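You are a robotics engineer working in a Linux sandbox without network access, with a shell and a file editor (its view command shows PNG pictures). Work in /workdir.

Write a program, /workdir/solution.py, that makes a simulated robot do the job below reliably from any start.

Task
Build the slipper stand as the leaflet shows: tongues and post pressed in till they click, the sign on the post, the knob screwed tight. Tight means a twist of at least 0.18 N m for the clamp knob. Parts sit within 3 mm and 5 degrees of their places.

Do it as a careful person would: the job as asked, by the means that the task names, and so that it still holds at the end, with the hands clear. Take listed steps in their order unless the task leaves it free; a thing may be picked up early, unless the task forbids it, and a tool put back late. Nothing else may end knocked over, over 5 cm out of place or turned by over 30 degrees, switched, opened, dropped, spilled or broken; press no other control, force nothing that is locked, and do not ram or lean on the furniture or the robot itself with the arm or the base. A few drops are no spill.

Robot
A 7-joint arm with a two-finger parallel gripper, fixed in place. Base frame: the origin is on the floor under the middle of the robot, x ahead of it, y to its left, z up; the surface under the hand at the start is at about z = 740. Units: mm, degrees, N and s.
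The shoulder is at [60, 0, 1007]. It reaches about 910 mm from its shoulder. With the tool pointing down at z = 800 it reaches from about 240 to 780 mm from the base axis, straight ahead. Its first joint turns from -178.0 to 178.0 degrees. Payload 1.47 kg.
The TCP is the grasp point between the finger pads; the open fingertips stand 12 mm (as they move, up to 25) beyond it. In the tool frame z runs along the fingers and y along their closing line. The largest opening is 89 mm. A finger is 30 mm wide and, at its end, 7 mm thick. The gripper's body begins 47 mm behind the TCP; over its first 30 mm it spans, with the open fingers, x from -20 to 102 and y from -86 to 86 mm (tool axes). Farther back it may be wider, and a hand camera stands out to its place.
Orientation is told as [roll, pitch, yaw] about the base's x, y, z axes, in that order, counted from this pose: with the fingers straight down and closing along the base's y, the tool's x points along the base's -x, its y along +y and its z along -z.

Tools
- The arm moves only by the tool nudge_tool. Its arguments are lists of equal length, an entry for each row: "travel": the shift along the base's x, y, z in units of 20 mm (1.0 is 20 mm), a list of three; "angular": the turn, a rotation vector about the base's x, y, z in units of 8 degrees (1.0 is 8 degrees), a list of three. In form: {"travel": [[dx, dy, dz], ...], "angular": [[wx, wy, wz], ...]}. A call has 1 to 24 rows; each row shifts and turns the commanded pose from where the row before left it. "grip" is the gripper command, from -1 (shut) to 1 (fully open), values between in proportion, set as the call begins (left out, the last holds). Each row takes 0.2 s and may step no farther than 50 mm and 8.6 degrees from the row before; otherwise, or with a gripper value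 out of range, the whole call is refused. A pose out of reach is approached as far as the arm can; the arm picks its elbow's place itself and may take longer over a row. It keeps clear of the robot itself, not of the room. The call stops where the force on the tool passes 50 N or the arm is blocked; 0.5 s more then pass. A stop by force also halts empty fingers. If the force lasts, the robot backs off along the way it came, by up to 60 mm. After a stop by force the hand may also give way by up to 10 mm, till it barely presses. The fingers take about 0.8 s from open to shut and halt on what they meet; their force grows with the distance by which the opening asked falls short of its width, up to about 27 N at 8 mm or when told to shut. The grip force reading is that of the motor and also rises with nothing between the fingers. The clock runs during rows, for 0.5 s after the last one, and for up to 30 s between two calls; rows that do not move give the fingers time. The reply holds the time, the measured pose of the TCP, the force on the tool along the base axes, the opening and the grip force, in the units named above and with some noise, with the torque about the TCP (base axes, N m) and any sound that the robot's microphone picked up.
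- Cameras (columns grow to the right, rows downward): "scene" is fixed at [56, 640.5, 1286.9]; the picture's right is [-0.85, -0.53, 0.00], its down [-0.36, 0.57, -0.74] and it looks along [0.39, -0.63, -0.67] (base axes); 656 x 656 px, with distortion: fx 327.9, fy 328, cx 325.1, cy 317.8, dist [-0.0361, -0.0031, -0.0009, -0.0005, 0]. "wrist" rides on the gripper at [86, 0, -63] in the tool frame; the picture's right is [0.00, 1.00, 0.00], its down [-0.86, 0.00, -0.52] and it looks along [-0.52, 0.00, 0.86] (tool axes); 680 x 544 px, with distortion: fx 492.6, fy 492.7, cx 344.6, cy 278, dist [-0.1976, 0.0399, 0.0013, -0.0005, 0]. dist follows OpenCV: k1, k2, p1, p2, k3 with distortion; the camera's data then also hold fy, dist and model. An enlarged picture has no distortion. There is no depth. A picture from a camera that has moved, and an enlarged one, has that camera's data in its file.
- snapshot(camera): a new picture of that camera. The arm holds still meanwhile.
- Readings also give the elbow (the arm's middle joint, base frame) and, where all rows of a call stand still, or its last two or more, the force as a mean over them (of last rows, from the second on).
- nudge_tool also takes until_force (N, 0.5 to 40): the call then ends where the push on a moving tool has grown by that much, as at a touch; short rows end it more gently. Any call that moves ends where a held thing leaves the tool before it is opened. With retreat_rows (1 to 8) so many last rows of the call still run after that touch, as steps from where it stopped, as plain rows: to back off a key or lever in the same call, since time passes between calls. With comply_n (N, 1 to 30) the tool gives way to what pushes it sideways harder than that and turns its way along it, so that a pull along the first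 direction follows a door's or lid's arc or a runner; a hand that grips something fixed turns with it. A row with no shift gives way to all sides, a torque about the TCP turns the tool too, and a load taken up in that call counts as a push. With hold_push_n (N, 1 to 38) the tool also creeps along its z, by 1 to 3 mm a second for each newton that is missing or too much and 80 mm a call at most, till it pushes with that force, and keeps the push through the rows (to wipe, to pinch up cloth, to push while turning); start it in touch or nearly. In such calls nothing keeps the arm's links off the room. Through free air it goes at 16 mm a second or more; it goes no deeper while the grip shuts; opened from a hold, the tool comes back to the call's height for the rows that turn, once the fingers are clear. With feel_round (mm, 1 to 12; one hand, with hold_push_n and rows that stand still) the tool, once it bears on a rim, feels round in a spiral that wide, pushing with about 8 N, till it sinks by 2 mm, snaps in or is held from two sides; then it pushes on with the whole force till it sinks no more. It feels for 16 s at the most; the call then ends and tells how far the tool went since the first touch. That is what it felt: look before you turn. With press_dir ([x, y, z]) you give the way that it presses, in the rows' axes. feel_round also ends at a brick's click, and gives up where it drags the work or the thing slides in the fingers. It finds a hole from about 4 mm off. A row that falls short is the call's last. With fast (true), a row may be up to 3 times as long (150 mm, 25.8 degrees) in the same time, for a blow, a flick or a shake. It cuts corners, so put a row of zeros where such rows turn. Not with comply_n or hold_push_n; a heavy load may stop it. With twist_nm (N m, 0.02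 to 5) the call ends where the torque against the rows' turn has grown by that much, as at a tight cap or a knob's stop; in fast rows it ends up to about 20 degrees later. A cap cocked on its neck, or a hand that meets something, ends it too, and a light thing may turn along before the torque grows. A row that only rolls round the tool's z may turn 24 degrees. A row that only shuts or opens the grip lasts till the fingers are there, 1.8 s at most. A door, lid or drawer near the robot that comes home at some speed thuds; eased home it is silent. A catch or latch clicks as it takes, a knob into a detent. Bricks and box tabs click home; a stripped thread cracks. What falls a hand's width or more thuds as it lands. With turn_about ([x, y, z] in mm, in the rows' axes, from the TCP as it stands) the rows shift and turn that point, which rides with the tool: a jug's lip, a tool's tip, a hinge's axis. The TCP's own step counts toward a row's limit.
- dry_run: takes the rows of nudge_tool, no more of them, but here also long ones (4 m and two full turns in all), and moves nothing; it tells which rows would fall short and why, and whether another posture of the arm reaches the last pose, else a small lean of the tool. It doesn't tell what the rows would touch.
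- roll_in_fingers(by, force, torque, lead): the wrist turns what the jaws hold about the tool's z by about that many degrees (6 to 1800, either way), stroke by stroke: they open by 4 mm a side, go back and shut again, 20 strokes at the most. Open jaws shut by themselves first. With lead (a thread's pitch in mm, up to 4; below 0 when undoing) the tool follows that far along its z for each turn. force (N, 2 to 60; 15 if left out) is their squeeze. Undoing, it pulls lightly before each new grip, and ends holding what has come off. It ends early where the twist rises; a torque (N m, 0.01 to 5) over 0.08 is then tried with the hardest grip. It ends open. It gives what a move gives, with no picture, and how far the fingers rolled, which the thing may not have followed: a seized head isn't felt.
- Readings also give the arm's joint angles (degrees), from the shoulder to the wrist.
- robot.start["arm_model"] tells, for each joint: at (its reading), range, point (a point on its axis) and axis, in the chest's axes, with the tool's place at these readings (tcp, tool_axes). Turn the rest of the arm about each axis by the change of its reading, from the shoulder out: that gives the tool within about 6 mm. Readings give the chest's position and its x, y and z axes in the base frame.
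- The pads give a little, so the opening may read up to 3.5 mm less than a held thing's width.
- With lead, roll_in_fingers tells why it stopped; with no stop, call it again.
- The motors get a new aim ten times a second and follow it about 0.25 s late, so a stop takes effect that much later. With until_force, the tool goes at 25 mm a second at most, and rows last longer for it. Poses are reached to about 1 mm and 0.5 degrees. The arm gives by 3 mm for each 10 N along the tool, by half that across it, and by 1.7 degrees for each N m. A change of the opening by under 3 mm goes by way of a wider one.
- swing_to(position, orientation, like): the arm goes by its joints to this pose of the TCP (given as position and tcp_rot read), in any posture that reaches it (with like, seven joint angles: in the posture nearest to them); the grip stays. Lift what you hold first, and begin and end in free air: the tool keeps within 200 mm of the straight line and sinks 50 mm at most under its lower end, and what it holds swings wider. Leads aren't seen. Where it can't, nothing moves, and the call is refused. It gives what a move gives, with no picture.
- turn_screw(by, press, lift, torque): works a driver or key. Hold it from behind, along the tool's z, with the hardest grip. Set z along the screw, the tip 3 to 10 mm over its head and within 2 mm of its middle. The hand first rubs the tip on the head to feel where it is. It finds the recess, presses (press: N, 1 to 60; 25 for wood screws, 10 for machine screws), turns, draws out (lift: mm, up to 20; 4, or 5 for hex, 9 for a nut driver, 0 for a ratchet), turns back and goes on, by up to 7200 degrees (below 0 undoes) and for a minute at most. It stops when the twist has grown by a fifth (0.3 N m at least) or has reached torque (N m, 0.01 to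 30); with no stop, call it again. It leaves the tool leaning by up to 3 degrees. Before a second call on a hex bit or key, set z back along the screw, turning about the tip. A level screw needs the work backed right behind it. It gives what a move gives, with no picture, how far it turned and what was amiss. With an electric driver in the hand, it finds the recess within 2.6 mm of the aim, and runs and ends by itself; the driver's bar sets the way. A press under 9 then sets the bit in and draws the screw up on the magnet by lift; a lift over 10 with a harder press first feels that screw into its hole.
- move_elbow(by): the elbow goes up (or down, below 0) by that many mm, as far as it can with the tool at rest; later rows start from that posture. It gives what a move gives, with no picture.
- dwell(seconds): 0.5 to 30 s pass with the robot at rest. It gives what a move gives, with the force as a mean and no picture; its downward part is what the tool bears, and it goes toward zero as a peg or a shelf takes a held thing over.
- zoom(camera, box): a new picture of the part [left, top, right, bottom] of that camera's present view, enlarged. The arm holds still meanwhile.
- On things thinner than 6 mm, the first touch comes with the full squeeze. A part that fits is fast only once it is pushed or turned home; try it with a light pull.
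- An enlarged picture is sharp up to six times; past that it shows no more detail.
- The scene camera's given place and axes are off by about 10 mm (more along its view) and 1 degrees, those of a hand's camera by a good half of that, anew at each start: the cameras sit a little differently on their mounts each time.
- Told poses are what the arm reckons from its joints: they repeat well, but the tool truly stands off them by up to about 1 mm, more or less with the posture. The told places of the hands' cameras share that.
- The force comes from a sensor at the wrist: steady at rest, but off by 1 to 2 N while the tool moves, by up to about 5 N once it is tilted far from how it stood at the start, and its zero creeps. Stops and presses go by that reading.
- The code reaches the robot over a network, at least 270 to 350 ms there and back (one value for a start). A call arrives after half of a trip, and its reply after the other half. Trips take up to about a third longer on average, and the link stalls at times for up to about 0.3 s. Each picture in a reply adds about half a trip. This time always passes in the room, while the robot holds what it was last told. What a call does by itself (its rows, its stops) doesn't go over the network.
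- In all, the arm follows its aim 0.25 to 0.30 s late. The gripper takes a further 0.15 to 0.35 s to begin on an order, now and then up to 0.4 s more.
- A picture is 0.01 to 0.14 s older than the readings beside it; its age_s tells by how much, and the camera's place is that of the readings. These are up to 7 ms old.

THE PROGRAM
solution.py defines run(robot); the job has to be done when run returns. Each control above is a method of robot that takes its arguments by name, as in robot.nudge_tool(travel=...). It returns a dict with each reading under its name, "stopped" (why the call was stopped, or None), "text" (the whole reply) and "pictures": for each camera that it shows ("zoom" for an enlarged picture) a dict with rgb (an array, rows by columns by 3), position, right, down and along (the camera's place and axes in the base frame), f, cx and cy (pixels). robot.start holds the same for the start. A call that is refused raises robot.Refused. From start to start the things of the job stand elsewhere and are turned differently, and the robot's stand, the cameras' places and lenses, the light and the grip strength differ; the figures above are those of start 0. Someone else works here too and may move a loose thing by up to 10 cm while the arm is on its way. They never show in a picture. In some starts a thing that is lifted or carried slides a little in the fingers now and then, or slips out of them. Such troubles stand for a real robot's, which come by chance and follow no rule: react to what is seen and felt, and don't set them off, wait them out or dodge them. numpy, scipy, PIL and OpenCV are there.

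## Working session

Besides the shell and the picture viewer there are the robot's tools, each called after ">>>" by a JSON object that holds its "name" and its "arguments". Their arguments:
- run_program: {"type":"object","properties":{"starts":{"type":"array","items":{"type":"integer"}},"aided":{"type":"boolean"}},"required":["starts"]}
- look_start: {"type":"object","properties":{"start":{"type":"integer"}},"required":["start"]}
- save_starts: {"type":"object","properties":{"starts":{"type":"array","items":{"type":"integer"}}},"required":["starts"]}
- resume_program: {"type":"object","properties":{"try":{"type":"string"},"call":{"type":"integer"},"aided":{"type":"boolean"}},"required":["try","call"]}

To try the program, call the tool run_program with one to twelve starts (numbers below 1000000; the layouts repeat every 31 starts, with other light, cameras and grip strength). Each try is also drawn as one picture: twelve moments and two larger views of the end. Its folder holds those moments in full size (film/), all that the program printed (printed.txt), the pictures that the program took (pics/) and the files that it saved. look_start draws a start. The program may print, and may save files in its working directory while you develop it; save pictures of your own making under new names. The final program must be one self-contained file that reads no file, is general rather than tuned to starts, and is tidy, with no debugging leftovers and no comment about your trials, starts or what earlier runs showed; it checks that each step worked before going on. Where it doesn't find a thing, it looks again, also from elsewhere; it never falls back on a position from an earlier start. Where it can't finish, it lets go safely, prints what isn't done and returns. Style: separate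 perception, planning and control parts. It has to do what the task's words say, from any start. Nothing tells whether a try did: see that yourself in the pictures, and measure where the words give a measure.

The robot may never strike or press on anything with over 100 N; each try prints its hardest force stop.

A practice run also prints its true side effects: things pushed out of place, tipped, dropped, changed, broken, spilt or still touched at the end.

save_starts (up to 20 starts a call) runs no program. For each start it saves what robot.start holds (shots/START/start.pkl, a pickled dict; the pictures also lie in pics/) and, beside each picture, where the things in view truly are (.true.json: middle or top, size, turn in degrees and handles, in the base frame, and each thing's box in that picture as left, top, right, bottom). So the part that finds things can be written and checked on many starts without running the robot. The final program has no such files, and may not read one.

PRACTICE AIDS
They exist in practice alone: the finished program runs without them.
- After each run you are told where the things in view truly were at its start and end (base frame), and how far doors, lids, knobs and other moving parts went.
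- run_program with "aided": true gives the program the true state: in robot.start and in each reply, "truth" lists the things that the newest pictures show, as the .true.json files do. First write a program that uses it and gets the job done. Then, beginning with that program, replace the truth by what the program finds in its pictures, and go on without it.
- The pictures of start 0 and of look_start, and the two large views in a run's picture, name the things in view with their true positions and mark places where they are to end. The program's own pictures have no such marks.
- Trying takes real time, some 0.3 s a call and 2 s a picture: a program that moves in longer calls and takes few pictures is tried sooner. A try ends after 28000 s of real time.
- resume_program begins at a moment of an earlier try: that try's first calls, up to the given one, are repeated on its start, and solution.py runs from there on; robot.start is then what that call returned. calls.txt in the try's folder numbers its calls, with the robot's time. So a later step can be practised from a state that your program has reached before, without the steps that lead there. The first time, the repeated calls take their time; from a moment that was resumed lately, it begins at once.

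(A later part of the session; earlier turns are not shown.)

```bash
cd /workdir; cat src/30_world.py src/50_control.py
```

```text
class Part:
    """One piece of the kit: lying at a pose, held, mounted at a seat on the base, or lost near some place."""

    def __init__(self, shape):
        self.shape, self.pose, self.seat, self.lost_near = shape, None, None, None

    def lose(self, last_pose):
        self.pose, self.seat, self.lost_near = None, None, transform(last_pose, self.shape.middle)


class World:
    """What the pictures have shown: the base, the parts, and which cells of the table are free."""

    CELL, CORNER, CELLS = 2.0, np.array([100.0, -860.0]), (480, 860)
    UNSEEN, FREE, HIDDEN, TAKEN = range(4)

    def __init__(self, level):
        self.level = level
        self.base = None
        self.parts = [Part(shape) for shape in ORDER]
        self.cells = np.full(self.CELLS, self.UNSEEN, np.uint8)

    def pose_of(self, part):
        return part.pose if part.seat is None else self.base @ part.seat

    def mounted(self, shape):
        return [part for part in self.parts if part.shape is shape and part.seat is not None]

    def loose(self, shape):
        return [part for part in self.parts if part.shape is shape and part.seat is None]

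    def free_seats(self, shape):
        """Where a part of this shape may go, in each of the turns that look alike."""
        if shape in (SIGN, KNOB):
            seats = [post.seat @ (SIGN_ON_POST if shape is SIGN else KNOB_ON_POST) for post in self.mounted(POST)]
        else:
            seats = [seat for seat, owner in zip(SEATS, ORDER)
                     if owner is shape and all(gap(seat, part.seat)[0] > 5 for part in self.mounted(shape))]
        return [seat @ alike for seat in seats for alike in shape.alike]

    def seat_at(self, shape, pose, distance, angle):
        """The free seat that a part at this pose is so near to, or None."""
        for seat in self.free_seats(shape):
            if np.less(gap(self.base @ seat, pose), (distance, angle)).all():
                return seat
        return None

    def things(self, but=()):
        """Shapes and poses of the base and of all parts whose place is known."""
        known = [(BASE, self.base)] if self.base is not None and BASE not in but else []
        return known + [(part.shape, self.pose_of(part)) for part in self.parts
                        if part not in but and self.pose_of(part) is not None]

    def just_before(self, part):
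        """The world as it will be when a part's turn has come, and that part's double in it."""
        later = copy.copy(self)
        later.parts = [copy.copy(other) for other in self.parts]
        double = later.parts[self.parts.index(part)]
        for other, seat in zip(later.parts, SEATS):
            if other is not double and ORDER.index(other.shape) <= ORDER.index(part.shape):
                other.pose, other.seat = None, seat
        return later, double

    def index(self, points):
        cell = ((points[..., :2] - self.CORNER) / self.CELL + 0.5).astype(int)
        return np.clip(cell[..., 0], 0, self.CELLS[0] - 1), np.clip(cell[..., 1], 0, self.CELLS[1] - 1)

    def map_table(self, views, in_hand=()):
        """A cell is free if any view shows the table there, and taken if they show a strange thing."""
        grid = np.dstack([*(np.indices(self.CELLS) * self.CELL + self.CORNER[:, None, None]),
                          np.full(self.CELLS, self.level)])
        free, strange, hidden = np.zeros((3, *self.CELLS), bool)
        for view in views:
            pixels, depth = view.project(grid)
            sorts = np.where(view.labels == TABLE, self.FREE, self.TAKEN).astype(np.uint8)
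            sorts[view.cover(self.things(), 9) & (view.labels != TABLE)] = self.HIDDEN
            sorts[~view.usable | view.cover(in_hand, 25)] = self.UNSEEN
            steep = np.linalg.norm(grid[..., :2] - view.eye[:2], axis=2) < 1.3 * (view.eye[2] - self.level)
            seen = sample(sorts, pixels, cv2.INTER_NEAREST) * (steep & (depth > 20))
            free |= seen == self.FREE
            strange |= seen == self.TAKEN
            hidden |= seen == self.HIDDEN
        strange_wide = cv2.morphologyEx((strange & ~free).astype(np.uint8), cv2.MORPH_OPEN, disc(2)) > 0
        self.cells[(hidden | strange) & (self.cells == self.UNSEEN)] = self.HIDDEN
        self.cells[hidden & (self.stamp(np.zeros(self.CELLS), self.things(), margin=16) > 0)] = self.HIDDEN
        self.cells[strange_wide] = self.TAKEN
        self.cells[free] = self.FREE

    def stamp(self, heights, things, margin=0):
        for shape, pose in things:
            for solid in shape.solids:
                corners = transform(pose, solid.corners)
                cells = (corners[:, 1::-1] - self.CORNER[::-1]) / self.CELL
                patch = np.zeros(self.CELLS, np.uint8)
                cv2.fillConvexPoly(patch, cv2.convexHull((cells * 8).astype(np.int32)), 1, shift=3)
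                patch = grow(patch, margin / self.CELL)
                heights[patch] = np.maximum(heights[patch], corners[:, 2].max())
        return heights

    def ground(self):
        """The top of what a fallen part can lie on: the table, the base and the other loose parts."""
        things = self.things(but=[part for part in self.parts if part.seat is not None])
        return cv2.erode(self.stamp(np.full(self.CELLS, self.level, np.float32), things), disc(1))

    def heights(self, but=()):
        """The top of whatever stands on each cell.

        Small strange things count as low. Large ones and unseen ground count as rising steeply away
        from the robot, as a leaning leaflet does.
        """
        blocked = np.isin(self.cells, (self.UNSEEN, self.TAKEN))
        _, numbers, stats, _ = cv2.connectedComponentsWithStats(blocked.astype(np.uint8), connectivity=4)
        large = blocked & (stats[:, cv2.CC_STAT_AREA] * self.CELL ** 2 > 12000)[numbers]
        rows = np.arange(self.CELLS[0])[:, None]
        last_open = np.maximum.accumulate(np.where(blocked, -1, rows), axis=0)
        rise = np.where(last_open < 0, 0, 1.6 * self.CELL * (rows - last_open)) * large
        rise[:, blocked.all(0)] = 450
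        heights = (self.level + blocked * 30 + np.minimum(rise, 450)).astype(np.float32)
        return self.stamp(heights, self.things(but))

    def room(self, but=()):
        """For each cell, the distance to the nearest one that isn't bare table."""
        bare = self.stamp(np.zeros(self.CELLS, np.float32), self.things(but)) == 0
        bare &= np.isin(self.cells, (self.FREE, self.HIDDEN))
        return cv2.distanceTransform(bare.astype(np.uint8), cv2.DIST_L2, 5) * self.CELL
# ======================================================================================
# Control
# ======================================================================================

class Setback(Exception):
    """A step went wrong in a way that another try may mend."""


class NoPath(Setback):
    """The planner knows no clear way to a pose."""


class Arm:
    """The robot's controls in terms of poses, with its latest readings."""

    STILL = np.zeros((2, 6))

    def __init__(self, robot):
        self.robot, self.reading = robot, robot.start
        self.clicked = False

    @property
    def pose(self):
        turned = Rotation.from_euler('xyz', self.reading['tcp_rot'], degrees=True).as_matrix()
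        return make_pose(turned @ TOOL_DOWN[:3, :3], self.reading['position'])

    @property
    def joints(self):
        return np.radians(self.reading['joint angles'])

    @property
    def opening(self):
        return float(np.clip(self.reading['gripper_width'], 0, FULL_OPENING))

    @property
    def force(self):
        return np.array(self.reading.get('mean force', self.reading['force']), float)

    @property
    def dropped(self):
        """Whether the fingers have shut on nothing."""
        return self.opening < 4.5

    def _note(self, reading):
        self.reading = reading
        noises = [line for line in reading['text'].splitlines() if line.startswith('heard')]
        self.clicked |= any('snap' in line or 'click' in line for line in noises)

    def picture(self):
        return self.robot.snapshot(camera='wrist')['pictures']['wrist']

    @staticmethod
    def _arguments(rows):
        return {'travel': (rows[:, :3] / 20).tolist(), 'angular': (rows[:, 3:] / 8).tolist()}

    def send(self, rows, **options):
        """Runs rows of shifts and turns; tells whether they all ran."""
        for first in range(0, len(rows), 24):
            self._note(self.robot.nudge_tool(**self._arguments(rows[first:first + 24]), **options))
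            if self.reading['stopped'] or 'out of reach' in self.reading['text']:
                return False
        return True

    @staticmethod
    def rows_along(poses, pace=1.0):
        """Rows that follow the poses, starting and ending gently."""
        poses = np.array(poses)
        turns = Rotation.from_matrix(poses[:, :3, :3])
        lengths = np.maximum(np.linalg.norm(np.diff(poses[:, :3, 3], axis=0), axis=1) / 42,
                             np.degrees((turns[1:] * turns[:-1].inv()).magnitude()) / 7.8)
        marks = np.r_[0, np.cumsum(lengths + 1e-6)] / pace
        speeds = np.ones(int(marks[-1]) + 2)
        speeds[[0, -1]] = 0.5
        times = np.r_[0, np.cumsum(speeds)] / speeds.sum() * marks[-1] * (1 - 1e-9)
        places = np.column_stack([np.interp(times, marks, poses[:, k, 3]) for k in range(3)])
        turns = Slerp(marks, turns)(times)
        return np.hstack([np.diff(places, axis=0), (turns[1:] * turns[:-1].inv()).as_rotvec(degrees=True)])

    def follow(self, poses, pace=1.0, **options):
        return self.send(np.vstack([self.rows_along(poses, pace), self.STILL]), **options)

    def straight(self, goal, pace=1.0, **options):
        return self.follow([self.pose, goal], pace, **options)

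    def push(self, depth, force, aside=(0, 0), step=2.0):
        """Goes slowly down, and aside as it starts, until the force has grown; tells whether it met something."""
        count = max(1, int(np.ceil(depth / step)))
        rows = np.tile([0, 0, -depth / count, 0, 0, 0], (count, 1))
        rows[0, :2] = aside
        return not self.send(rows, until_force=force)

    def feel_round(self, radius, force):
        """Feels for a hole under the held part, and pushes the part down into it."""
        self.send(np.zeros((4, 6)), hold_push_n=force, feel_round=radius, press_dir=[0, 0, -1])

    def step(self, shift_by, count=2):
        return self.send(np.vstack([np.tile(np.r_[shift_by, 0, 0, 0] / count, (count, 1)), self.STILL]))

    def open_to(self, opening):
        self.send(self.STILL[:1], grip=float(np.clip(2 * opening / FULL_OPENING - 1, -1, 1)))

    def shut(self):
        self.open_to(0)

    def roll(self, angle, torque, pitch):
        """Screws what is between the jaws; tells whether the twist rose to that torque, and the angle rolled."""
        self._note(self.robot.roll_in_fingers(by=angle, force=15, torque=torque, lead=pitch))
        return 'torque asked' in (self.reading['stopped'] or ''), abs(self.reading['fingers rolled'])

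    def swing(self, goal, joints):
        """Goes to goal in the posture nearest to joints; tells whether it got there, or None if refused."""
        angles = Rotation.from_matrix((goal @ TOOL_DOWN)[:3, :3]).as_euler('xyz', degrees=True)
        try:
            self._note(self.robot.swing_to(position=goal[:3, 3].tolist(), orientation=angles.tolist(),
                                           like=np.degrees(joints).tolist()))
        except self.robot.Refused:
            return None
        return not self.reading['stopped']
```

```bash
cd /workdir; cat src/40_planning.py
```

```text
# ======================================================================================
# Planning
# ======================================================================================

TOOL_DOWN = make_pose(np.diag([-1.0, 1.0, -1.0]))
TILTS, RELEASE = (0, -15, 15, -30, 30, -45, 45, -58, 58), 16.0
APPROACH = {LONG: 51.0, SHORT: 51.0, POST: 51.0, SIGN: 62.0, KNOB: 38.0}
# For each slant of the hand, how far from its tenon a part is held.
STATIONS = {LONG: {48: 122, 60: 122}, SHORT: {48: 94, 54: 94, 60: 94}, POST: {48: 120, 54: 140, 60: 158}}


class Kinematics:
    """The arm's chain, solved for many poses at once. Joint angles are in radians."""

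    LOW = np.radians([-130, -55, -75, 31, -155, -70, -162])
    HIGH = np.radians([130, 80, 75, 163, 155, 150, 162])
    EASY = np.radians([130, 80, 0, 163, 110, 150, 135])
    EASING = np.array([0, 0, 0.2, 0, 0.5, 0, 0.5])

    def __init__(self, start):
        model = start['arm_model']
        chest = make_pose(np.array(start['chest axes'], float).T, start['chest position'])
        self.zero = np.radians(model['at'])
        self.points = transform(chest, model['point'])
        self.axes = unit(np.array(model['axis']) @ chest[:3, :3].T)
        self.tool = chest @ make_pose(Rotation.from_matrix(np.array(model['tool_axes']).T).as_matrix(), model['tcp'])
        self.cross = np.array([np.cross(np.eye(3), axis) for axis in self.axes])

    def forward(self, joints):
        """Tool poses, and a point and the axis of each joint."""
        angles = np.atleast_2d(joints) - self.zero
        sin, versin = np.sin(angles)[..., None, None], 1 - np.cos(angles)[..., None, None]
        turned, moved = np.tile(np.eye(3), (len(angles), 1, 1)), np.zeros((len(angles), 3))
        points, axes = np.empty((2, len(angles), 7, 3))
        for j, cross in enumerate(self.cross):
            points[:, j], axes[:, j] = turned @ self.points[j] + moved, turned @ self.axes[j]
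            turned = turned @ (np.eye(3) + sin[:, j] * cross + versin[:, j] * (cross @ cross))
            moved = points[:, j] - turned @ self.points[j]
        poses = np.tile(np.eye(4), (len(angles), 1, 1))
        poses[:, :3, :3], poses[:, :3, 3] = turned @ self.tool[:3, :3], turned @ self.tool[:3, 3] + moved
        return poses, points, axes

    def converge(self, poses, joints, rounds=30, ease=True):
        """Joints near the given ones that reach the poses, and which of them do; ease draws them off their limits."""
        joints = np.array(joints, float)
        for round_ in range(rounds):
            if ease and round_ < rounds - 8:
                joints -= self.EASING * (joints - np.clip(joints, -self.EASY, self.EASY))
            now, points, axes = self.forward(joints)
            spin = Rotation.from_matrix(poses[:, :3, :3] @ now[:, :3, :3].transpose(0, 2, 1)).as_rotvec()
            error = np.hstack([(poses[:, :3, 3] - now[:, :3, 3]) / 300, spin])
            columns = np.concatenate([np.cross(axes, now[:, None, :3, 3] - points) / 300, axes], axis=2)
            for _ in range(2):
                normal = columns.transpose(0, 2, 1) @ columns + 1e-3 * np.eye(6)
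                step = (columns @ np.linalg.solve(normal, error[..., None]))[..., 0]
                columns[((joints <= self.LOW) & (step < 0)) | ((joints >= self.HIGH) & (step > 0))] = 0
            step *= np.minimum(1, 0.6 / (np.abs(step).max(1, keepdims=True) + 1e-9))
            joints = np.clip(joints + step, self.LOW, self.HIGH)
        return joints, np.linalg.norm(error, axis=1) < 2e-3

    def solutions(self, poses, near=None):
        """Several postures for each pose and their costs; the cost is infinite for a miss."""
        azimuth = np.arctan2(poses[:, 1, 3], poses[:, 0, 3] - self.points[0, 0])
        seeds = np.radians([[0, 20, 0, 100, roll, pitch, spin] for spin in (-110, 0, 110)
                            for roll, pitch in ((-60, 60), (60, 60), (0, -20))]
                           + [[-25 * side, 20, 30 * side, 110, roll * side, 30, spin * side]
                              for side in (-1, 1) for roll, spin in ((-50, -130), (-50, 130))])
        seeds = seeds + azimuth[:, None, None] * np.eye(7)[0]
        joints, reached = self.converge(np.repeat(poses, seeds.shape[1], axis=0), seeds.reshape(-1, 7))
        cost = np.where(reached, self.strain(joints) + (0 if near is None else self.effort(joints, near)), np.inf)
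        return joints.reshape(seeds.shape), cost.reshape(seeds.shape[:2])

    def solve(self, pose, near):
        """The best posture for a pose, or None."""
        (joints,), (cost,) = self.solutions(pose[None], near)
        return joints[cost.argmin()] if np.isfinite(cost.min()) else None

    def adapt(self, pose, joints, ease=True):
        """The posture for a pose that is akin to the given one, or None."""
        (adapted,), (reached,) = self.converge(pose[None], [joints], 40, ease)
        return adapted if reached else None

    @staticmethod
    def strain(joints):
        """How awkward postures are: near a limit, stretched, folded or with the elbow out."""
        _, lift, elbow, bend, roll, pitch, spin = np.degrees(joints).T
        over = np.array([(np.abs(spin) - 120) / 25, (np.abs(roll) - 60) / 45, (60 - bend) / 20, (bend - 140) / 15,
                         (25 - pitch) / 45, (pitch - 120) / 20, (-25 - lift) / 20, np.abs(elbow) / 30])
        return (np.maximum(over, 0) ** 2).sum(0)

    @staticmethod
    def effort(joints, others):
        return 0.15 * (np.abs(joints - others) * (2.5, 1.5, 1, 1, 1, 1, 1)).sum(-1)


def box_skin(corners, spacing):
    """Points along the edges of a box."""
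    low, high = corners.min(0), corners.max(0)
    ticks = [np.linspace(a, b, int(np.ceil((b - a) / spacing)) + 1) for a, b in zip(low, high)]
    grid = np.array(list(itertools.product(*ticks)))
    return grid[(np.isclose(grid, low) | np.isclose(grid, high)).sum(1) >= 2]


PALM_SKIN = np.vstack([box_skin(corners, 11) for corners in palm_boxes()])


@functools.cache
def finger_skin(opening):
    return np.vstack([box_skin(corners, 6) for corners in finger_boxes(opening)])


def hand_skin(*openings):
    """Points on the hand, with the fingers at each of these openings."""
    return np.vstack([PALM_SKIN] + [finger_skin(round(min(opening, FULL_OPENING))) for opening in openings])


def way_out(tool):
    """The most upward direction in which the fingers slide off what is between them."""
    return unit(UP - tool[:3, 1] * tool[2, 1])


class Obstacles:
    """The height map grown by margins, for checking the hand and the arm against it."""

    BALL = np.vstack([[0, 0, -1], *[[r * np.cos(a), r * np.sin(a), -np.sqrt(1 - r * r)]
                                    for r in (0.7, 1.0) for a in np.arange(8) * np.pi / 4]])

    def __init__(self, world, heights, sideways, above, slack=0.0):
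        self.world, self.robot_radius = world, 150 - 3 * slack
        self.near = cv2.dilate(heights, disc(sideways / world.CELL)) + above
        self.far = cv2.dilate(heights, disc((16 - slack) / world.CELL)) + 10 - slack

    def hand_depths(self, poses, skin):
        """How deep each point of the hand is in something, at each pose."""
        points = skin @ poses[:, :3, :3].transpose(0, 2, 1) + poses[:, None, :3, 3]
        in_robot = self.robot_radius - np.hypot(points[..., 0] - 60, points[..., 1])
        return np.maximum(self.near[self.world.index(points)] - points[..., 2], in_robot)

    def arm_depths(self, poses, points):
        flange = poses[:, :3, 3] - poses[:, :3, 2] * 170
        wrist = poses[:, :3, 3] - poses[:, :3, 2] * 250
        forearm = [points[:, 4] + (points[:, 3] - points[:, 4]) * k for k in (0, 0.2, 0.4, 0.6, 0.8)]
        balls = [(flange, 48), ((flange + wrist) / 2, 48), (wrist, 55)] + [(centre, 75) for centre in forearm]
        skin = np.concatenate([centre[:, None] + radius * self.BALL for centre, radius in balls], axis=1)
        return self.far[self.world.index(skin)] - skin[..., 2]

    def hand_clear(self, poses, skin):
        return (self.hand_depths(poses, skin) < 0).all(1)

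    def arm_clear(self, poses, points):
        return (self.arm_depths(poses, points) < 0).all(1)


class Grip:
    """Where the tool sits on a part, and how wide the part is there.

    onset turns the part into the pose that it has once the fingers are shut: it may come to lie square to
    the pads, and it may count as one of the turns that look alike.
    """

    def __init__(self, pose, width, cost, onset):
        self.pose, self.width, self.cost, self.onset = pose, width, cost, onset
        self.opening, self.joints = width + 20, None

    def on(self, part_pose):
        return part_pose @ self.onset @ self.pose


def make_grip(shape, alike, down, across, tilt, station, depth, cost=0.0, lean=0.0):
    """A grip from above, in the part's axes, or None if the hand doesn't fit there.

    The fingers close along across and are tilted about it; their lowest edge is at station along the
    part and at depth under its top. With a lean, the hand rolls about the part's length.
    """
    along = np.cross(across, down)
    z = down * np.cos(np.radians(tilt)) + along * np.sin(np.radians(tilt))
    axes = np.column_stack([np.cross(across, z), across, z])
    lowest = across * (shape.middle @ across) + along * station + down * ((shape.corners @ down).min() + depth)
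    tips = lowest + 15 * axes[:, 0] * np.sign(tilt)
    skin = (shape.skin - tips) @ axes
    between = skin[(np.abs(skin[:, 0]) < 15.5) & (skin[:, 2] < 0), 1]
    if len(between) < 4 or np.ptp(between) < 9:
        return None
    pose = make_pose(axes, tips - fingertip(np.ptp(between)) * z)
    if (np.abs(transform(pose, PALM_SKIN) - shape.middle) < shape.size / 2 + 3).all(1).any():
        return None
    return Grip(pose, np.ptp(between), cost, alike @ twist(np.r_[0, 0, 0, along * np.radians(lean)], shape.middle))


def mounting_grips(shape):
    """The grips in which a part can be mounted.

    Tongues and post are held aslant, so that the hand is aslant too once they stand upright and the
    camera looks at their tenon. Sign and knob are held straight from above.
    """
    if shape not in PLUGS:
        return [make_grip(shape, alike, -Z, Y, 0, 0, 22 if shape is SIGN else 18) for alike in shape.alike]
    depth = min(shape.size[1] - 1.0, 16.0)
    return [make_grip(shape, alike, Y, -X, slant, -station, depth, (slant - 48) / 10)
            for slant, station in STATIONS[shape].items() for alike in shape.alike]


def carrying_grips(shape, pose):
    """Grips for moving a part from where it lies or leans to a better place."""
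    sides = [X] if shape is KNOB else [axis for axis in (X, Y, Z) if shape.size @ axis < 60]
    best = Z * STATIONS[shape][48] if shape in PLUGS else shape.middle
    grips = []
    for alike, side, down in itertools.product(shape.alike, sides, (X, Y, Z, -X, -Y, -Z)):
        uprightness = -(pose @ alike)[2, :3] @ down
        if side @ down or uprightness < 0.5:
            continue
        height = abs(shape.size @ down)
        depths = [(min(height - 1, 22), 0.0), (min(height / 2 + 1, 11), 1.5)]
        for across in (side, -side):
            along = np.cross(across, down)
            length = abs(shape.size @ along)
            stride = min(25.0, length / 5)
            offsets = [k * stride for k in range(-5, 6) if abs((best - shape.middle) @ along + k * stride) < length / 2 - 3]
            leans = (0, -8, 8, -16, 16) if shape is POST else (0, -16, 16) if shape in PLUGS else (0,)
            for tilt, offset, (depth, shallow), lean in itertools.product(TILTS, offsets, depths, leans):
                cost = abs(offset) / stride / 2 + (tilt / 40) ** 2 + shallow + abs(lean) / 6 + 4 * (1 - uprightness)
                if not (lean and (shallow or abs(tilt) > 30)):
                    grips.append(make_grip(shape, alike, down, across, tilt, best @ along + offset, depth - 0.3 * abs(lean), cost, lean))
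    return [grip for grip in grips if grip]


def release_height(shape, rest, in_hand, width):
    """How far over the table a part must be let go, so that the opening hand stays clear; infinite if too far."""
    tool = resting(shape, rest, 0.0) @ inverse(in_hand)
    height = max(0.0, 0.3 - transform(tool, hand_skin(width, width + RELEASE))[:, 2].min())
    toppling = any(rest is other for other in TOPPLING)
    return height if tool[2, 2] < -0.45 and height < (12 if toppling else 4) else np.inf


# A part is taken with a grip; to be regripped it is laid at spot, with the arm at joints.
Move = collections.namedtuple('Move', 'part grip spot joints cost')


class Planner:
    """Chooses postures, grips, spots and paths that keep clear of all that is known."""

    def __init__(self, kinematics, world):
        self.kinematics, self.world = kinematics, world
        self.shunned = []

    def obstacles(self, but=(), sideways=2.0, above=0.2):
        return Obstacles(self.world, self.world.heights(but), sideways, above)

    def postures(self, poses, obstacles, skin, near=None, lift=0.0):
        """Joints and cost for each tool pose; infinite where it, or the pose lift above it, is barred."""
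        poses = np.array(poses)
        joints, cost = np.zeros((len(poses), 7)), np.full(len(poses), np.inf)
        clear = np.flatnonzero(obstacles.hand_clear(poses, skin))
        if len(clear):
            options, costs = self.kinematics.solutions(poses[clear], near)
            row, column = np.nonzero(np.isfinite(costs))
            if len(row):
                fine = obstacles.arm_clear(poses[clear[row]], self.kinematics.forward(options[row, column])[1])
                if lift:
                    fine &= self.kinematics.converge(shift(z=lift) @ poses[clear[row]], options[row, column], 12)[1]
                costs[row[~fine], column[~fine]] = np.inf
            joints[clear], cost[clear] = options[np.arange(len(clear)), costs.argmin(1)], costs.min(1)
        return joints, cost

    def best_seat(self, shape, in_hand, opening, near=None):
        """The free seat that suits the arm best for a part held like this: seat, joints and cost."""
        seats = self.world.free_seats(shape)
        poses = [self.world.base @ seat @ inverse(in_hand) for seat in seats]
        joints, costs = self.postures(poses, self.obstacles(), hand_skin(opening, opening + RELEASE), near, APPROACH[shape])
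        return seats[costs.argmin()], joints[costs.argmin()], costs.min()

    def final_grips(self, shape):
        """The mounting grips with which a seat can be reached."""
        grips = mounting_grips(shape)
        if shape in PLUGS:
            for grip in grips:
                grip.cost += self.best_seat(shape, inverse(grip.pose), grip.width)[2]
        return [grip for grip in grips if np.isfinite(grip.cost)]

    def _clear_grips(self, part, grips, obstacles):
        """The grips for which the hand has room, cheapest first, each opened as wide as there is room for."""
        for grip in sorted(grips, key=lambda grip: grip.cost):
            tool = grip.on(part.pose)
            way = np.array([shift(*(back * way_out(tool))) @ tool for back in (0, 20, 45)])
            for play, penalty in ((26, 0.0), (16, 0.4), (9, 1.2)) if tool[2, 2] < -0.4 else ():
                if obstacles.hand_clear(way, hand_skin(grip.width, grip.width + play)).all():
                    grip.opening = grip.width + play
                    failures = sum(np.less(gap(tool, failed), (12, 12)).all() for failed in self.shunned)
                    yield grip.cost + penalty + 3 * failures, grip
                    break

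    def rank_grips(self, part, grips, near, ignoring=()):
        """The best dozen of the grips that can be taken on a part, each with its cost."""
        obstacles, ranked = self.obstacles(but=[part, *ignoring]), []
        clear = self._clear_grips(part, grips, obstacles)
        while len(ranked) < 12 and (batch := list(itertools.islice(clear, 60))):
            joints, costs = self.postures([grip.on(part.pose) for _, grip in batch], obstacles, PALM_SKIN, near, lift=45)
            for (cost, grip), posture, strain in zip(batch, joints, costs):
                if np.isfinite(strain):
                    grip.joints = posture
                    ranked.append((cost + strain, grip))
        return sorted(ranked, key=lambda entry: entry[0])[:12]

    def spots(self, part, rest, origin, berth):
        """Poses on bare table, with costs: roomy ones near origin and the base are the cheapest."""
        room = self.world.room(but=[part])
        lying = resting(part.shape, rest, self.world.level)
        places = np.array([turn('z', azimuth) @ shift(radius) for radius in range(370, 700, 30) for azimuth in range(-56, 57, 4)])
        detour = sum(np.linalg.norm(places[:, :2, 3] - end[:2], axis=1) for end in (origin, self.world.base[:3, 3])) / 250
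        spots = []
        for heading in range(0, 360, 20):
            poses = places @ turn('z', heading) @ lying
            outline = part.shape.skin @ poses[:, :3, :3].transpose(0, 2, 1) + poses[:, None, :3, 3]
            margin = room[self.world.index(outline)].min(1)
            cost = detour + np.maximum(0, berth - margin) / 25 + 2 * (np.abs(places[:, 0, 3] - 520) / 200) ** 2
            best = [i for i in np.argsort(cost) if margin[i] > 18][:22:2]
            spots += [(poses[i], cost[i]) for i in best]
        return np.array([pose for pose, _ in spots]).reshape(-1, 4, 4), np.array([cost for _, cost in spots])

    def taking(self, part, near):
        """The next move towards mounting a part, or None."""
        finals = self.final_grips(part.shape)
        moves = [Move(part, grip, None, None, cost) for cost, grip in self.rank_grips(part, finals, near)[:1]]
        if not moves or moves[0].cost > min(grip.cost for grip in finals) + 4:
            moves.append(self.relay(part, near, finals, self.obstacles(but=[part], sideways=8.0)))
        return min(filter(None, moves), key=lambda move: move.cost, default=None)

    def clearing(self, part, near):
        """A move that takes a loose neighbour out of the way of a part, or None."""
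        grips = carrying_grips(part.shape, part.pose)
        neighbours = [other for other in self.world.parts if other is not part and other.pose is not None]
        for other in () if self.rank_grips(part, grips, near) else neighbours:
            if self.rank_grips(part, grips, near, ignoring=[other]):
                move = self.relay(other, near, self.final_grips(other.shape), self.obstacles([other], 8.0), berth=110)
                if move:
                    return move
        return None

    def relay(self, part, near, finals, obstacles_then, berth=55):
        """A move to a spot at which one of the final grips can be taken, else to one in the next best rest, or None."""
        shape, grips = part.shape, carrying_grips(part.shape, part.pose)
        for rank, rest in enumerate(shape.rests if finals else ()):
            heights = {grip: release_height(shape, rest, inverse(grip.pose), grip.width) for grip in grips}
            picks = self.rank_grips(part, [grip for grip in grips if np.isfinite(heights[grip])], near)
            if not picks:
                continue
            poses, costs = self.spots(part, rest, transform(part.pose, shape.middle), 130 if rank else berth)
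            if rank == 0 and len(poses):
                skin = hand_skin(finals[0].width, finals[0].width + 26)
                costs += np.min([grip.cost + self.postures(poses @ grip.onset @ grip.pose, obstacles_then, skin, lift=60)[1]
                                 for grip in finals[::1 + len(finals) // 6]], axis=0)
            move = self._carry(part, [(cost + heights[grip] / 4, grip, heights[grip]) for cost, grip in picks], poses, costs + 10 * rank)
            if move:
                return move
        return None

    def _carry(self, part, picks, spots, costs):
        """The cheapest pair of a grip and a spot, as a move, or None."""
        order = [i for i in np.argsort(costs)[:60] if np.isfinite(costs[i])]
        obstacles, best = self.obstacles(but=[part], sideways=8.0), None
        for cost, grip, height in picks if order else ():
            if best is None or cost + costs[order[0]] < best.cost:
                skin = hand_skin(grip.width, grip.width + RELEASE)
                joints, placing = self.postures(shift(z=height) @ spots[order] @ grip.pose, obstacles, skin, grip.joints, lift=45)
                total = cost + costs[order] + placing
                if total.min() < (best.cost if best else np.inf):
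                    best = Move(part, grip, spots[order[total.argmin()]], joints[total.argmin()], total.min())
        return best

    def drop_off(self, part, in_hand, opening, near):
        """A spot where the part can be laid down as it is held now, with the joints for it, or None."""
        obstacles, skin = self.obstacles(but=[part], sideways=8.0), hand_skin(opening, opening + RELEASE)
        for rest, alike in itertools.product(part.shape.rests, part.shape.alike):
            height = release_height(part.shape, rest, in_hand @ inverse(alike), opening)
            if np.isfinite(height):
                poses, costs = self.spots(part, rest, self.kinematics.forward(near)[0][0, :3, 3], 80)
                joints, placing = self.postures(shift(z=height) @ poses @ alike @ inverse(in_hand), obstacles, skin, near, lift=45)
                if np.isfinite(placing).any():
                    best = (costs + placing).argmin()
                    return poses[best] @ alike, joints[best]
        return None

    def outlook(self, target, distance, near, skin, slants=(0, 12, 24), yaws=range(0, 360, 30)):
        """A tool pose from which the camera looks down at target, or None.

        A slant tips the tool towards upright; the first one is the most wanted.
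        """
        options = list(itertools.product(yaws, slants))
        poses = [shift(*target) @ turn('z', yaw) @ turn('y', 31 - slant) @ TOOL_DOWN @ make_pose(CAMERA_IN_TOOL[:3, :3])
                 @ shift(y=15, z=-distance) @ inverse(CAMERA_IN_TOOL) for yaw, slant in options]
        _, cost = self.postures(poses, self.obstacles(sideways=24, above=24), skin, near)
        cost += np.abs([slant - slants[0] for _, slant in options]) / 20
        return poses[cost.argmin()] if np.isfinite(cost.min()) else None

    def _exits(self, pose, joints, ease):
        """Ways up and away from a pose, each as a list of postures that begins with its own."""
        inward = -unit(np.r_[pose[:2, 3], 0])
        offsets = [(up, back) for up in (30, 70, 120, 180, 250, 320) for back in (0, 60, 140, -80)]
        poses = np.array([shift(*(up * UP + back * inward)) @ pose for up, back in offsets])
        solved, reached = self.kinematics.converge(poses, np.tile(joints, (len(poses), 1)), ease=ease)
        above = {up: posture for (up, back), posture, ok in zip(offsets, solved, reached) if ok and back == 0}
        exits = [[joints]]
        for (up, back), posture, ok in zip(offsets, solved, reached):
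            if ok:
                exits.append([joints] + [above[h] for h in sorted(above) if h < up][:2 if back > 0 else None] + [posture])
        return exits

    def _sweep(self, postures):
        steps = [np.linspace(a, b, int(np.abs(b - a).max() / 0.02) + 2)[1:] for a, b in zip(postures, postures[1:])]
        return self.kinematics.forward(np.vstack([postures[0], *steps]))

    def _depths(self, postures, obstacles, skin):
        poses, points, _ = self._sweep(postures)
        return np.hstack([obstacles.hand_depths(poses, skin), obstacles.arm_depths(poses, points)])

    def _crossings(self, starts, ends):
        """Routes between two sets of exits: first the direct ones, then those with the arm raised in between."""
        routes = sorted(itertools.product(starts, ends),
                        key=lambda r: sum(self.kinematics.effort(a, b) for a, b in itertools.pairwise(r[0] + r[1][::-1])))
        for start, end in routes:
            yield start, [start[-1], end[-1]], end
        random = np.random.default_rng(0)
        for _ in range(200 if routes else 0):
            start, end = routes[random.integers(len(routes))]
            vias = start[-1] + (end[-1] - start[-1]) * np.sort(random.uniform(-0.4, 1.4, (2, 7)).clip(0, 1), axis=0)
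            vias[:, 1:4] = np.radians([random.uniform(-30, 15), 0, random.uniform(70, 120)])
            yield start, [start[-1], *vias, end[-1]], end

    def path(self, pose, joints, goal, skin, like=None):
        """A way from the present pose to goal that is clear of everything, or None.

        It has three stretches: tool poses that lead up, postures that lead across, and tool poses that lead down.
        """
        heights = self.world.heights()
        tight = Obstacles(self.world, heights, 0.0, -2.0, slack=12.0)
        goal_joints = None if like is None else self.kinematics.adapt(goal, like)
        if goal_joints is None:
            (goal_joints,), (cost,) = self.postures([goal], tight, skin, joints)
            if not np.isfinite(cost):
                return None

        def leads_out(way):
            depths = self._depths(way, tight, skin)
            return (depths < np.maximum(depths[0], 0) + 1).all()

        exits = [list(filter(leads_out, ways)) for ways in (self._exits(pose, joints, False), self._exits(goal, goal_joints, True))]
        for margin, slack in ((22.0, 0.0), (8.0, 6.0)):
            wide = Obstacles(self.world, heights, margin, margin, slack)
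            starts, ends = ([way for way in ways if self._depths(way[-1:], wide, skin).max() < 0] for ways in exits)
            for start, across, end in self._crossings(starts, ends):
                if self._depths(across, wide, skin).max() < 0:
                    return self._sweep(start)[0][1:], across, [*self._sweep(end[::-1])[0][1:-1], goal]
        return None
```

```bash
cd /workdir; sed -n 1,310p src/60_job.py
```

```text
# ======================================================================================
# The job
# ======================================================================================

class Mover:
    """Takes the hand, with what it holds, along clear paths, and takes pictures."""

    def __init__(self, robot):
        self.robot = robot
        self.arm, self.camera = Arm(robot), Camera()
        self.world = World(level=740.0)
        self.planner = Planner(Kinematics(robot.start), self.world)
        self.held, self.in_hand = None, None

    def load(self):
        """The held part as things in the base frame."""
        return [(self.held.shape, self.arm.pose @ self.in_hand)] if self.held else []

    def skin(self):
        carried = [transform(self.in_hand, self.held.shape.skin)] if self.held else []
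        return np.vstack([hand_skin(self.arm.opening), *carried])

    def posture(self):
        """The arm's joints, as the planner's model has them for the present pose."""
        joints = self.planner.kinematics.adapt(self.arm.pose, self.arm.joints, ease=False)
        return self.arm.joints if joints is None else joints

    def check_hold(self):
        if self.held and self.arm.dropped:
            part, self.held = self.held, None
            part.lose(self.arm.pose @ self.in_hand)
            self.arm.open_to(RELEASE)
            raise Setback(f'the {part.shape.name} slipped out of the fingers')

    def check_move(self, arrived):
        self.check_hold()
        if not arrived:
            raise Setback(f"the arm fell short: {self.arm.reading['stopped'] or 'out of reach'}")

    def cross(self, start, end):
        """Goes from one posture to another by the joints, in short legs so that the elbow stays up."""
        arm, kinematics = self.arm, self.planner.kinematics
        legs = int(np.degrees(np.abs(end - start).max()) / 60) + 1
        for before, after in itertools.pairwise(np.linspace(start, end, legs + 1)):
            poses = kinematics.forward(np.linspace(before, after, 12))[0]
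            arrived = arm.swing(poses[-1], after)
            self.check_move(arm.follow([arm.pose, *poses[1:]]) if arrived is None else arrived)

    def travel(self, goal, like=None):
        """Takes the tool to goal along a clear path; like is a posture to keep to there."""
        arm = self.arm
        path = self.planner.path(arm.pose, self.posture(), goal, self.skin(), like)
        if path is None:
            raise NoPath('there is no clear path')
        rise, across, descent = path
        if len(rise):
            self.check_move(arm.follow([arm.pose, *rise]))
        for start, end in itertools.pairwise(across):
            self.cross(start, end)
        if len(descent) > 1:
            self.check_move(arm.follow([arm.pose, *descent]))

    def look(self):
        picture = self.arm.picture()
        self.check_hold()
        return View(self.camera, picture, self.arm.pose, self.arm.opening)

    def look_from(self, poses):
        """Views past the held part from those of the tool poses that can be reached."""
        views = []
        for pose in poses:
            if pose is not None:
                with contextlib.suppress(NoPath):
                    self.travel(pose)
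                    views.append(self.look().mask_load(self.load()))
        return views

    def look_round(self, target, distance, sides):
        """Views of a point from several sides, each given by its yaw from the robot's line and its slants."""
        return self.look_from(self.planner.outlook(target, distance, self.posture(), self.skin(), slants,
                                                   [bearing(target) + yaw + play for play in (-20, 0, 20)])
                              for yaw, slants in sides)


class Scout(Mover):
    """Keeps the picture of the world true: finds the kit, and finds again what has moved or fallen."""

    def survey_poses(self):
        """High outlooks that cover the table within reach, beginning on the hand's side."""
        side = 1 if self.arm.pose[1, 3] > 0 else -1
        round_trip = [(450, 34), (630, 30), (630, 0), (630, -30), (450, -34), (450, 0)]
        return [turn('z', side * azimuth) @ shift(radius, 0, self.world.level + 385) @ turn('z', 180) @ turn('y', 36) @ TOOL_DOWN
                for radius, azimuth in round_trip]

    def first_survey(self):
        """Pictures of the table before anything is known of it: the hand stays up high."""
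        shots = []
        for goal in self.survey_poses():
            self.cross(self.arm.joints, self.planner.kinematics.solve(goal, self.arm.joints))
            shots.append((self.arm.picture(), self.arm.pose, self.arm.opening))
        self.camera.learn_colours([shot[0] for shot in shots])
        return [View(self.camera, *shot) for shot in shots]

    def get_bearings(self):
        """Finds the base, calibrates the camera on it, and then finds the parts."""
        world = self.world
        views = self.first_survey()
        self.locate_base(views)
        self.find_parts(views)
        views += self.look_round(world.base[:3, 3], 270, [(100, (0, 12, 24)), (260, (0, 12, 24)), (180, (26,)), (180, (-14,))])
        pose, good_views = calibrate(self.camera, world.base, views)
        if good_views < 4:
            self.camera.mount = np.eye(4)
            raise Setback('the views of the base do not agree')
        world.base, world.level = pose, pose[2, 3] - BASE.size[2]
        self.find_parts(views)

    def locate_base(self, views):
        pose = find_base(views, self.world.level)
        if pose is None:
            raise Setback('the base is not to be seen')
        self.world.base = fit_pose(BASE, pose, views, ON_TABLE, reach=12.0).pose

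    def find_parts(self, views):
        """Finds the parts as they are laid out, and maps the rest of the table afresh."""
        world = self.world
        backdrops = [Backdrop(view, [(BASE, world.base)]) for view in views]
        for shape in (LONG, SHORT, POST, SIGN, KNOB):
            poses = iter(detect(backdrops, shape, world.level))
            for part in world.loose(shape):
                part.pose = next(poses, None)
                for backdrop in backdrops if part.pose is not None else ():
                    backdrop.add(shape, part.pose)
        world.cells[:] = world.UNSEEN
        world.map_table(views)

    def backdrops(self, views, but):
        return [Backdrop(view, self.world.things(but=[but])) for view in views]

    def survey(self):
        """Looks the whole table over again; whatever is no longer in its place counts as lost."""
        world = self.world
        views = self.look_from(self.survey_poses())
        if not views:
            raise Setback('there is no way to an outlook')
        if fit_pose(BASE, world.base, views, ON_TABLE, world.things(but=[BASE]), reach=1.5).agreement < 0.6:
            self.locate_base(views)
        for part in world.parts:
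            if part.pose is not None:
                match = paint_match(self.backdrops(views, part), part.shape, part.pose)
                if match is not None and match < 0.65:
                    part.lose(part.pose)
        world.map_table(views)
        return views

    def lost_parts(self):
        return [part for part in self.world.parts if part is not self.held and self.world.pose_of(part) is None]

    def likely_places(self, part, views):
        """Where a lost part may be: at a seat close to where it was lost, or where the views hint at it."""
        shape, world = part.shape, self.world
        poses = [world.base @ seat for seat in world.free_seats(shape) if part.lost_near is not None
                 and np.linalg.norm(transform(world.base @ seat, shape.middle) - part.lost_near) < 80]
        poses += [pose for _, pose in Search(shape, self.backdrops(views, part), world).candidates()]
        return [transform(pose, shape.middle) for pose in distinct(shape, poses, 80)[:3]]

    def search(self, part, views):
        """Looks for a lost part where it is likely to be, and then for more hints from closer by."""
        if any(self.inspect(part, place) for place in self.likely_places(part, views)):
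            return
        places = [] if part.lost_near is None else [part.lost_near]
        places += [transform(turn('z', azimuth), (radius, 0, 0)) for radius in (380, 580, 780) for azimuth in (-44, -22, 0, 22, 44)]
        views = self.look_from(self.planner.outlook(np.r_[place[:2], self.world.level], 340, self.posture(), self.skin())
                               for place in places)
        self.world.map_table(views)
        any(self.inspect(part, place) for place in self.likely_places(part, views))

    def inspect(self, part, place):
        """Looks at a place from all round, and tells whether the part is there, however it lies."""
        shape, world = part.shape, self.world
        views = self.look_round(place, 320, [(yaw, (31, 20, 12)) for yaw in (60, 180, 300)] + [(180, (0, -12))])
        if len(views) < 2:
            return False
        backdrops = self.backdrops(views, part)
        seats = world.free_seats(shape)[::len(shape.alike)]
        hints = [world.base @ seat @ shift(z=height) for seat in seats for height in (0, 8, 16, 33)]
        pose = Search(shape, backdrops, world).best_pose(hints + detect(backdrops, shape, world.level)[:1])
        if pose is None:
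            return False
        if shape is SIGN and not word_upright(backdrops, pose):
            pose = pose @ shift(z=SIGN.size[2]) @ INVERTED
        part.pose = pose
        if shape not in PLUGS and world.seat_at(shape, pose, 3 if shape is SIGN else 9, 5 if shape is SIGN else 20) is not None:
            part.pose, part.seat = None, inverse(world.base) @ pose
        world.map_table(views)
        return True

    def sight(self, part, view):
        """Refines the pose of a loose part from close by, and makes sure that it is still there."""
        shape, (backdrop,) = part.shape, self.backdrops([view], part)
        fit = fit_pose(shape, part.pose, [view], ON_TABLE, backdrop.things, reach=7.0)
        match, share = overlap(backdrop, shape, part.pose)
        if fit.agreement > 0.5 and overlap(backdrop, shape, fit.pose)[0] > max(0.65, match - 0.05):
            part.pose = fit.pose
        elif match < 0.75 and share > 0.1:
            part.lose(part.pose)
            raise Setback(f'the {shape.name} is no longer where it was')
        self.world.map_table([view])

    def feel_out(self, view):
        """Measures how the held part sits in the fingers; tells whether the view showed that."""
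        shape, tool, best = self.held.shape, view.tool, (0.45, None)
        pads = transform(tool, (0, 0, 15))
        for reach, swing in ((4.0, 0), (12.0, 0), (8.0, 10), (8.0, -10), (8.0, 20), (8.0, -20)):
            guess = twist(np.r_[0, 0, 0, np.radians(swing) * tool[:3, 1]], pads) @ tool @ self.in_hand
            fit = fit_pose(shape, guess, [view], IN_HAND, reach=reach, axes=tool[:3, :3], about=pads)
            best = max(best, (fit.agreement - 0.1 * bool(swing), fit.pose), key=lambda entry: entry[0])
            if best[0] > 0.75:
                break
        if best[1] is None:
            return False
        self.in_hand = inverse(tool) @ best[1]
        slope = Rotation.align_vectors([-Z], [self.in_hand[:3, 2]])[0]
        if shape is KNOB and np.degrees(slope.magnitude()) < 4:
            self.in_hand[:3, :3] = slope.as_matrix() @ self.in_hand[:3, :3]
        return True

    def check_base(self, view, reach):
        """Refines the base's pose from a view past the held part."""
        others = self.world.things(but=[BASE]) + self.load()
        fit = fit_pose(BASE, self.world.base, [view], (2, 2, 0.5, 0.05, 0.05, 0.5), others, reach)
        if fit.agreement < 0.5:
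            raise Setback('the base is no longer where it was')
        self.world.base = fit.pose

    def check_seat(self, part, views, reach, freedom=(0.7, 0.7, 0.5, 1, 1, 1.5)):
        """Refines how a mounted part sits on the base."""
        world = self.world
        pose = world.pose_of(part)
        fit = fit_pose(part.shape, pose, views, freedom, world.things(but=[part]) + self.load(), reach, about=pose[:3, 3])
        if fit.agreement < 0.5:
            if part.shape not in PLUGS:
                part.lose(pose)
            raise Setback(f'the {part.shape.name} is not where it should be')
        part.seat = inverse(world.base) @ fit.pose


class Handler(Scout):
    """Picks parts up and lays them down, till one is held in a grip fit for mounting."""

    def grasp(self, part, grip):
        """Shuts the fingers on a part; tells the force that the hand felt before that."""
        arm = self.arm
        if arm.opening > grip.opening + 3:
            arm.open_to(grip.opening)
        out = way_out(grip.on(part.pose))
        self.travel(shift(*45 * out) @ grip.on(part.pose), grip.joints)
        if arm.opening < grip.opening - 3:
            arm.open_to(grip.opening)
        self.sight(part, self.look())
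        goal = grip.on(part.pose)
        self.check_move(arm.straight(shift(*30 * out) @ goal, 0.6))
        free = arm.force
        if not arm.straight(goal, 0.12, until_force=5):
            self.give_up(part, grip, 'the fingers met something on their way to')
        arm.shut()
        if abs(arm.opening - grip.width) > 4:
            self.give_up(part, grip, 'the fingers missed')
        self.held, self.in_hand = part, inverse(grip.pose)
        return free

    def give_up(self, part, grip, why):
        """Backs out of a grip that has failed, and keeps from trying it again."""
        goal, self.held = grip.on(part.pose), None
        self.arm.open_to(grip.opening)
        self.arm.step(45 * way_out(goal), count=4)
        self.planner.shunned.append(goal)
        part.lose(part.pose)
        raise Setback(f'{why} the {part.shape.name}')

    def pick(self, part, grip):
        arm = self.arm
        self.grasp(part, grip)
        lifted = arm.straight(shift(z=30) @ arm.pose, 0.15, until_force=12)
        self.check_hold()
        if not lifted:
            self.give_up(part, grip, 'something holds down')
        part.pose = None

    def clearance(self, skin):
        return transform(self.arm.pose, skin)[:, 2].min() - self.world.level

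    def put_down(self, spot, joints):
        """Lowers the held part onto the table at spot and lets it go."""
        arm, part = self.arm, self.held
        self.travel(shift(z=35) @ spot @ inverse(self.in_hand), joints)
        view = self.look()
        doubt = 2.5 if self.feel_out(view) else 30.0
        self.world.map_table([view], self.load())
        arm.push(self.clearance(self.skin()) + doubt, 3.0, step=4.0)
        self.check_hold()
        if self.clearance(self.skin()) > 4 + doubt:
            raise Setback(f'something is in the way under the {part.shape.name}')
        lacking = -self.clearance(hand_skin(arm.opening + RELEASE))
        if lacking > 1:
            arm.step(lacking * UP)
        pose = arm.pose @ self.in_hand
        arm.open_to(arm.opening + RELEASE)
        self.held, part.pose = None, laid_flat(part.shape, pose, self.world.level)
        arm.straight(shift(*45 * way_out(arm.pose)) @ arm.pose, 0.6)
```

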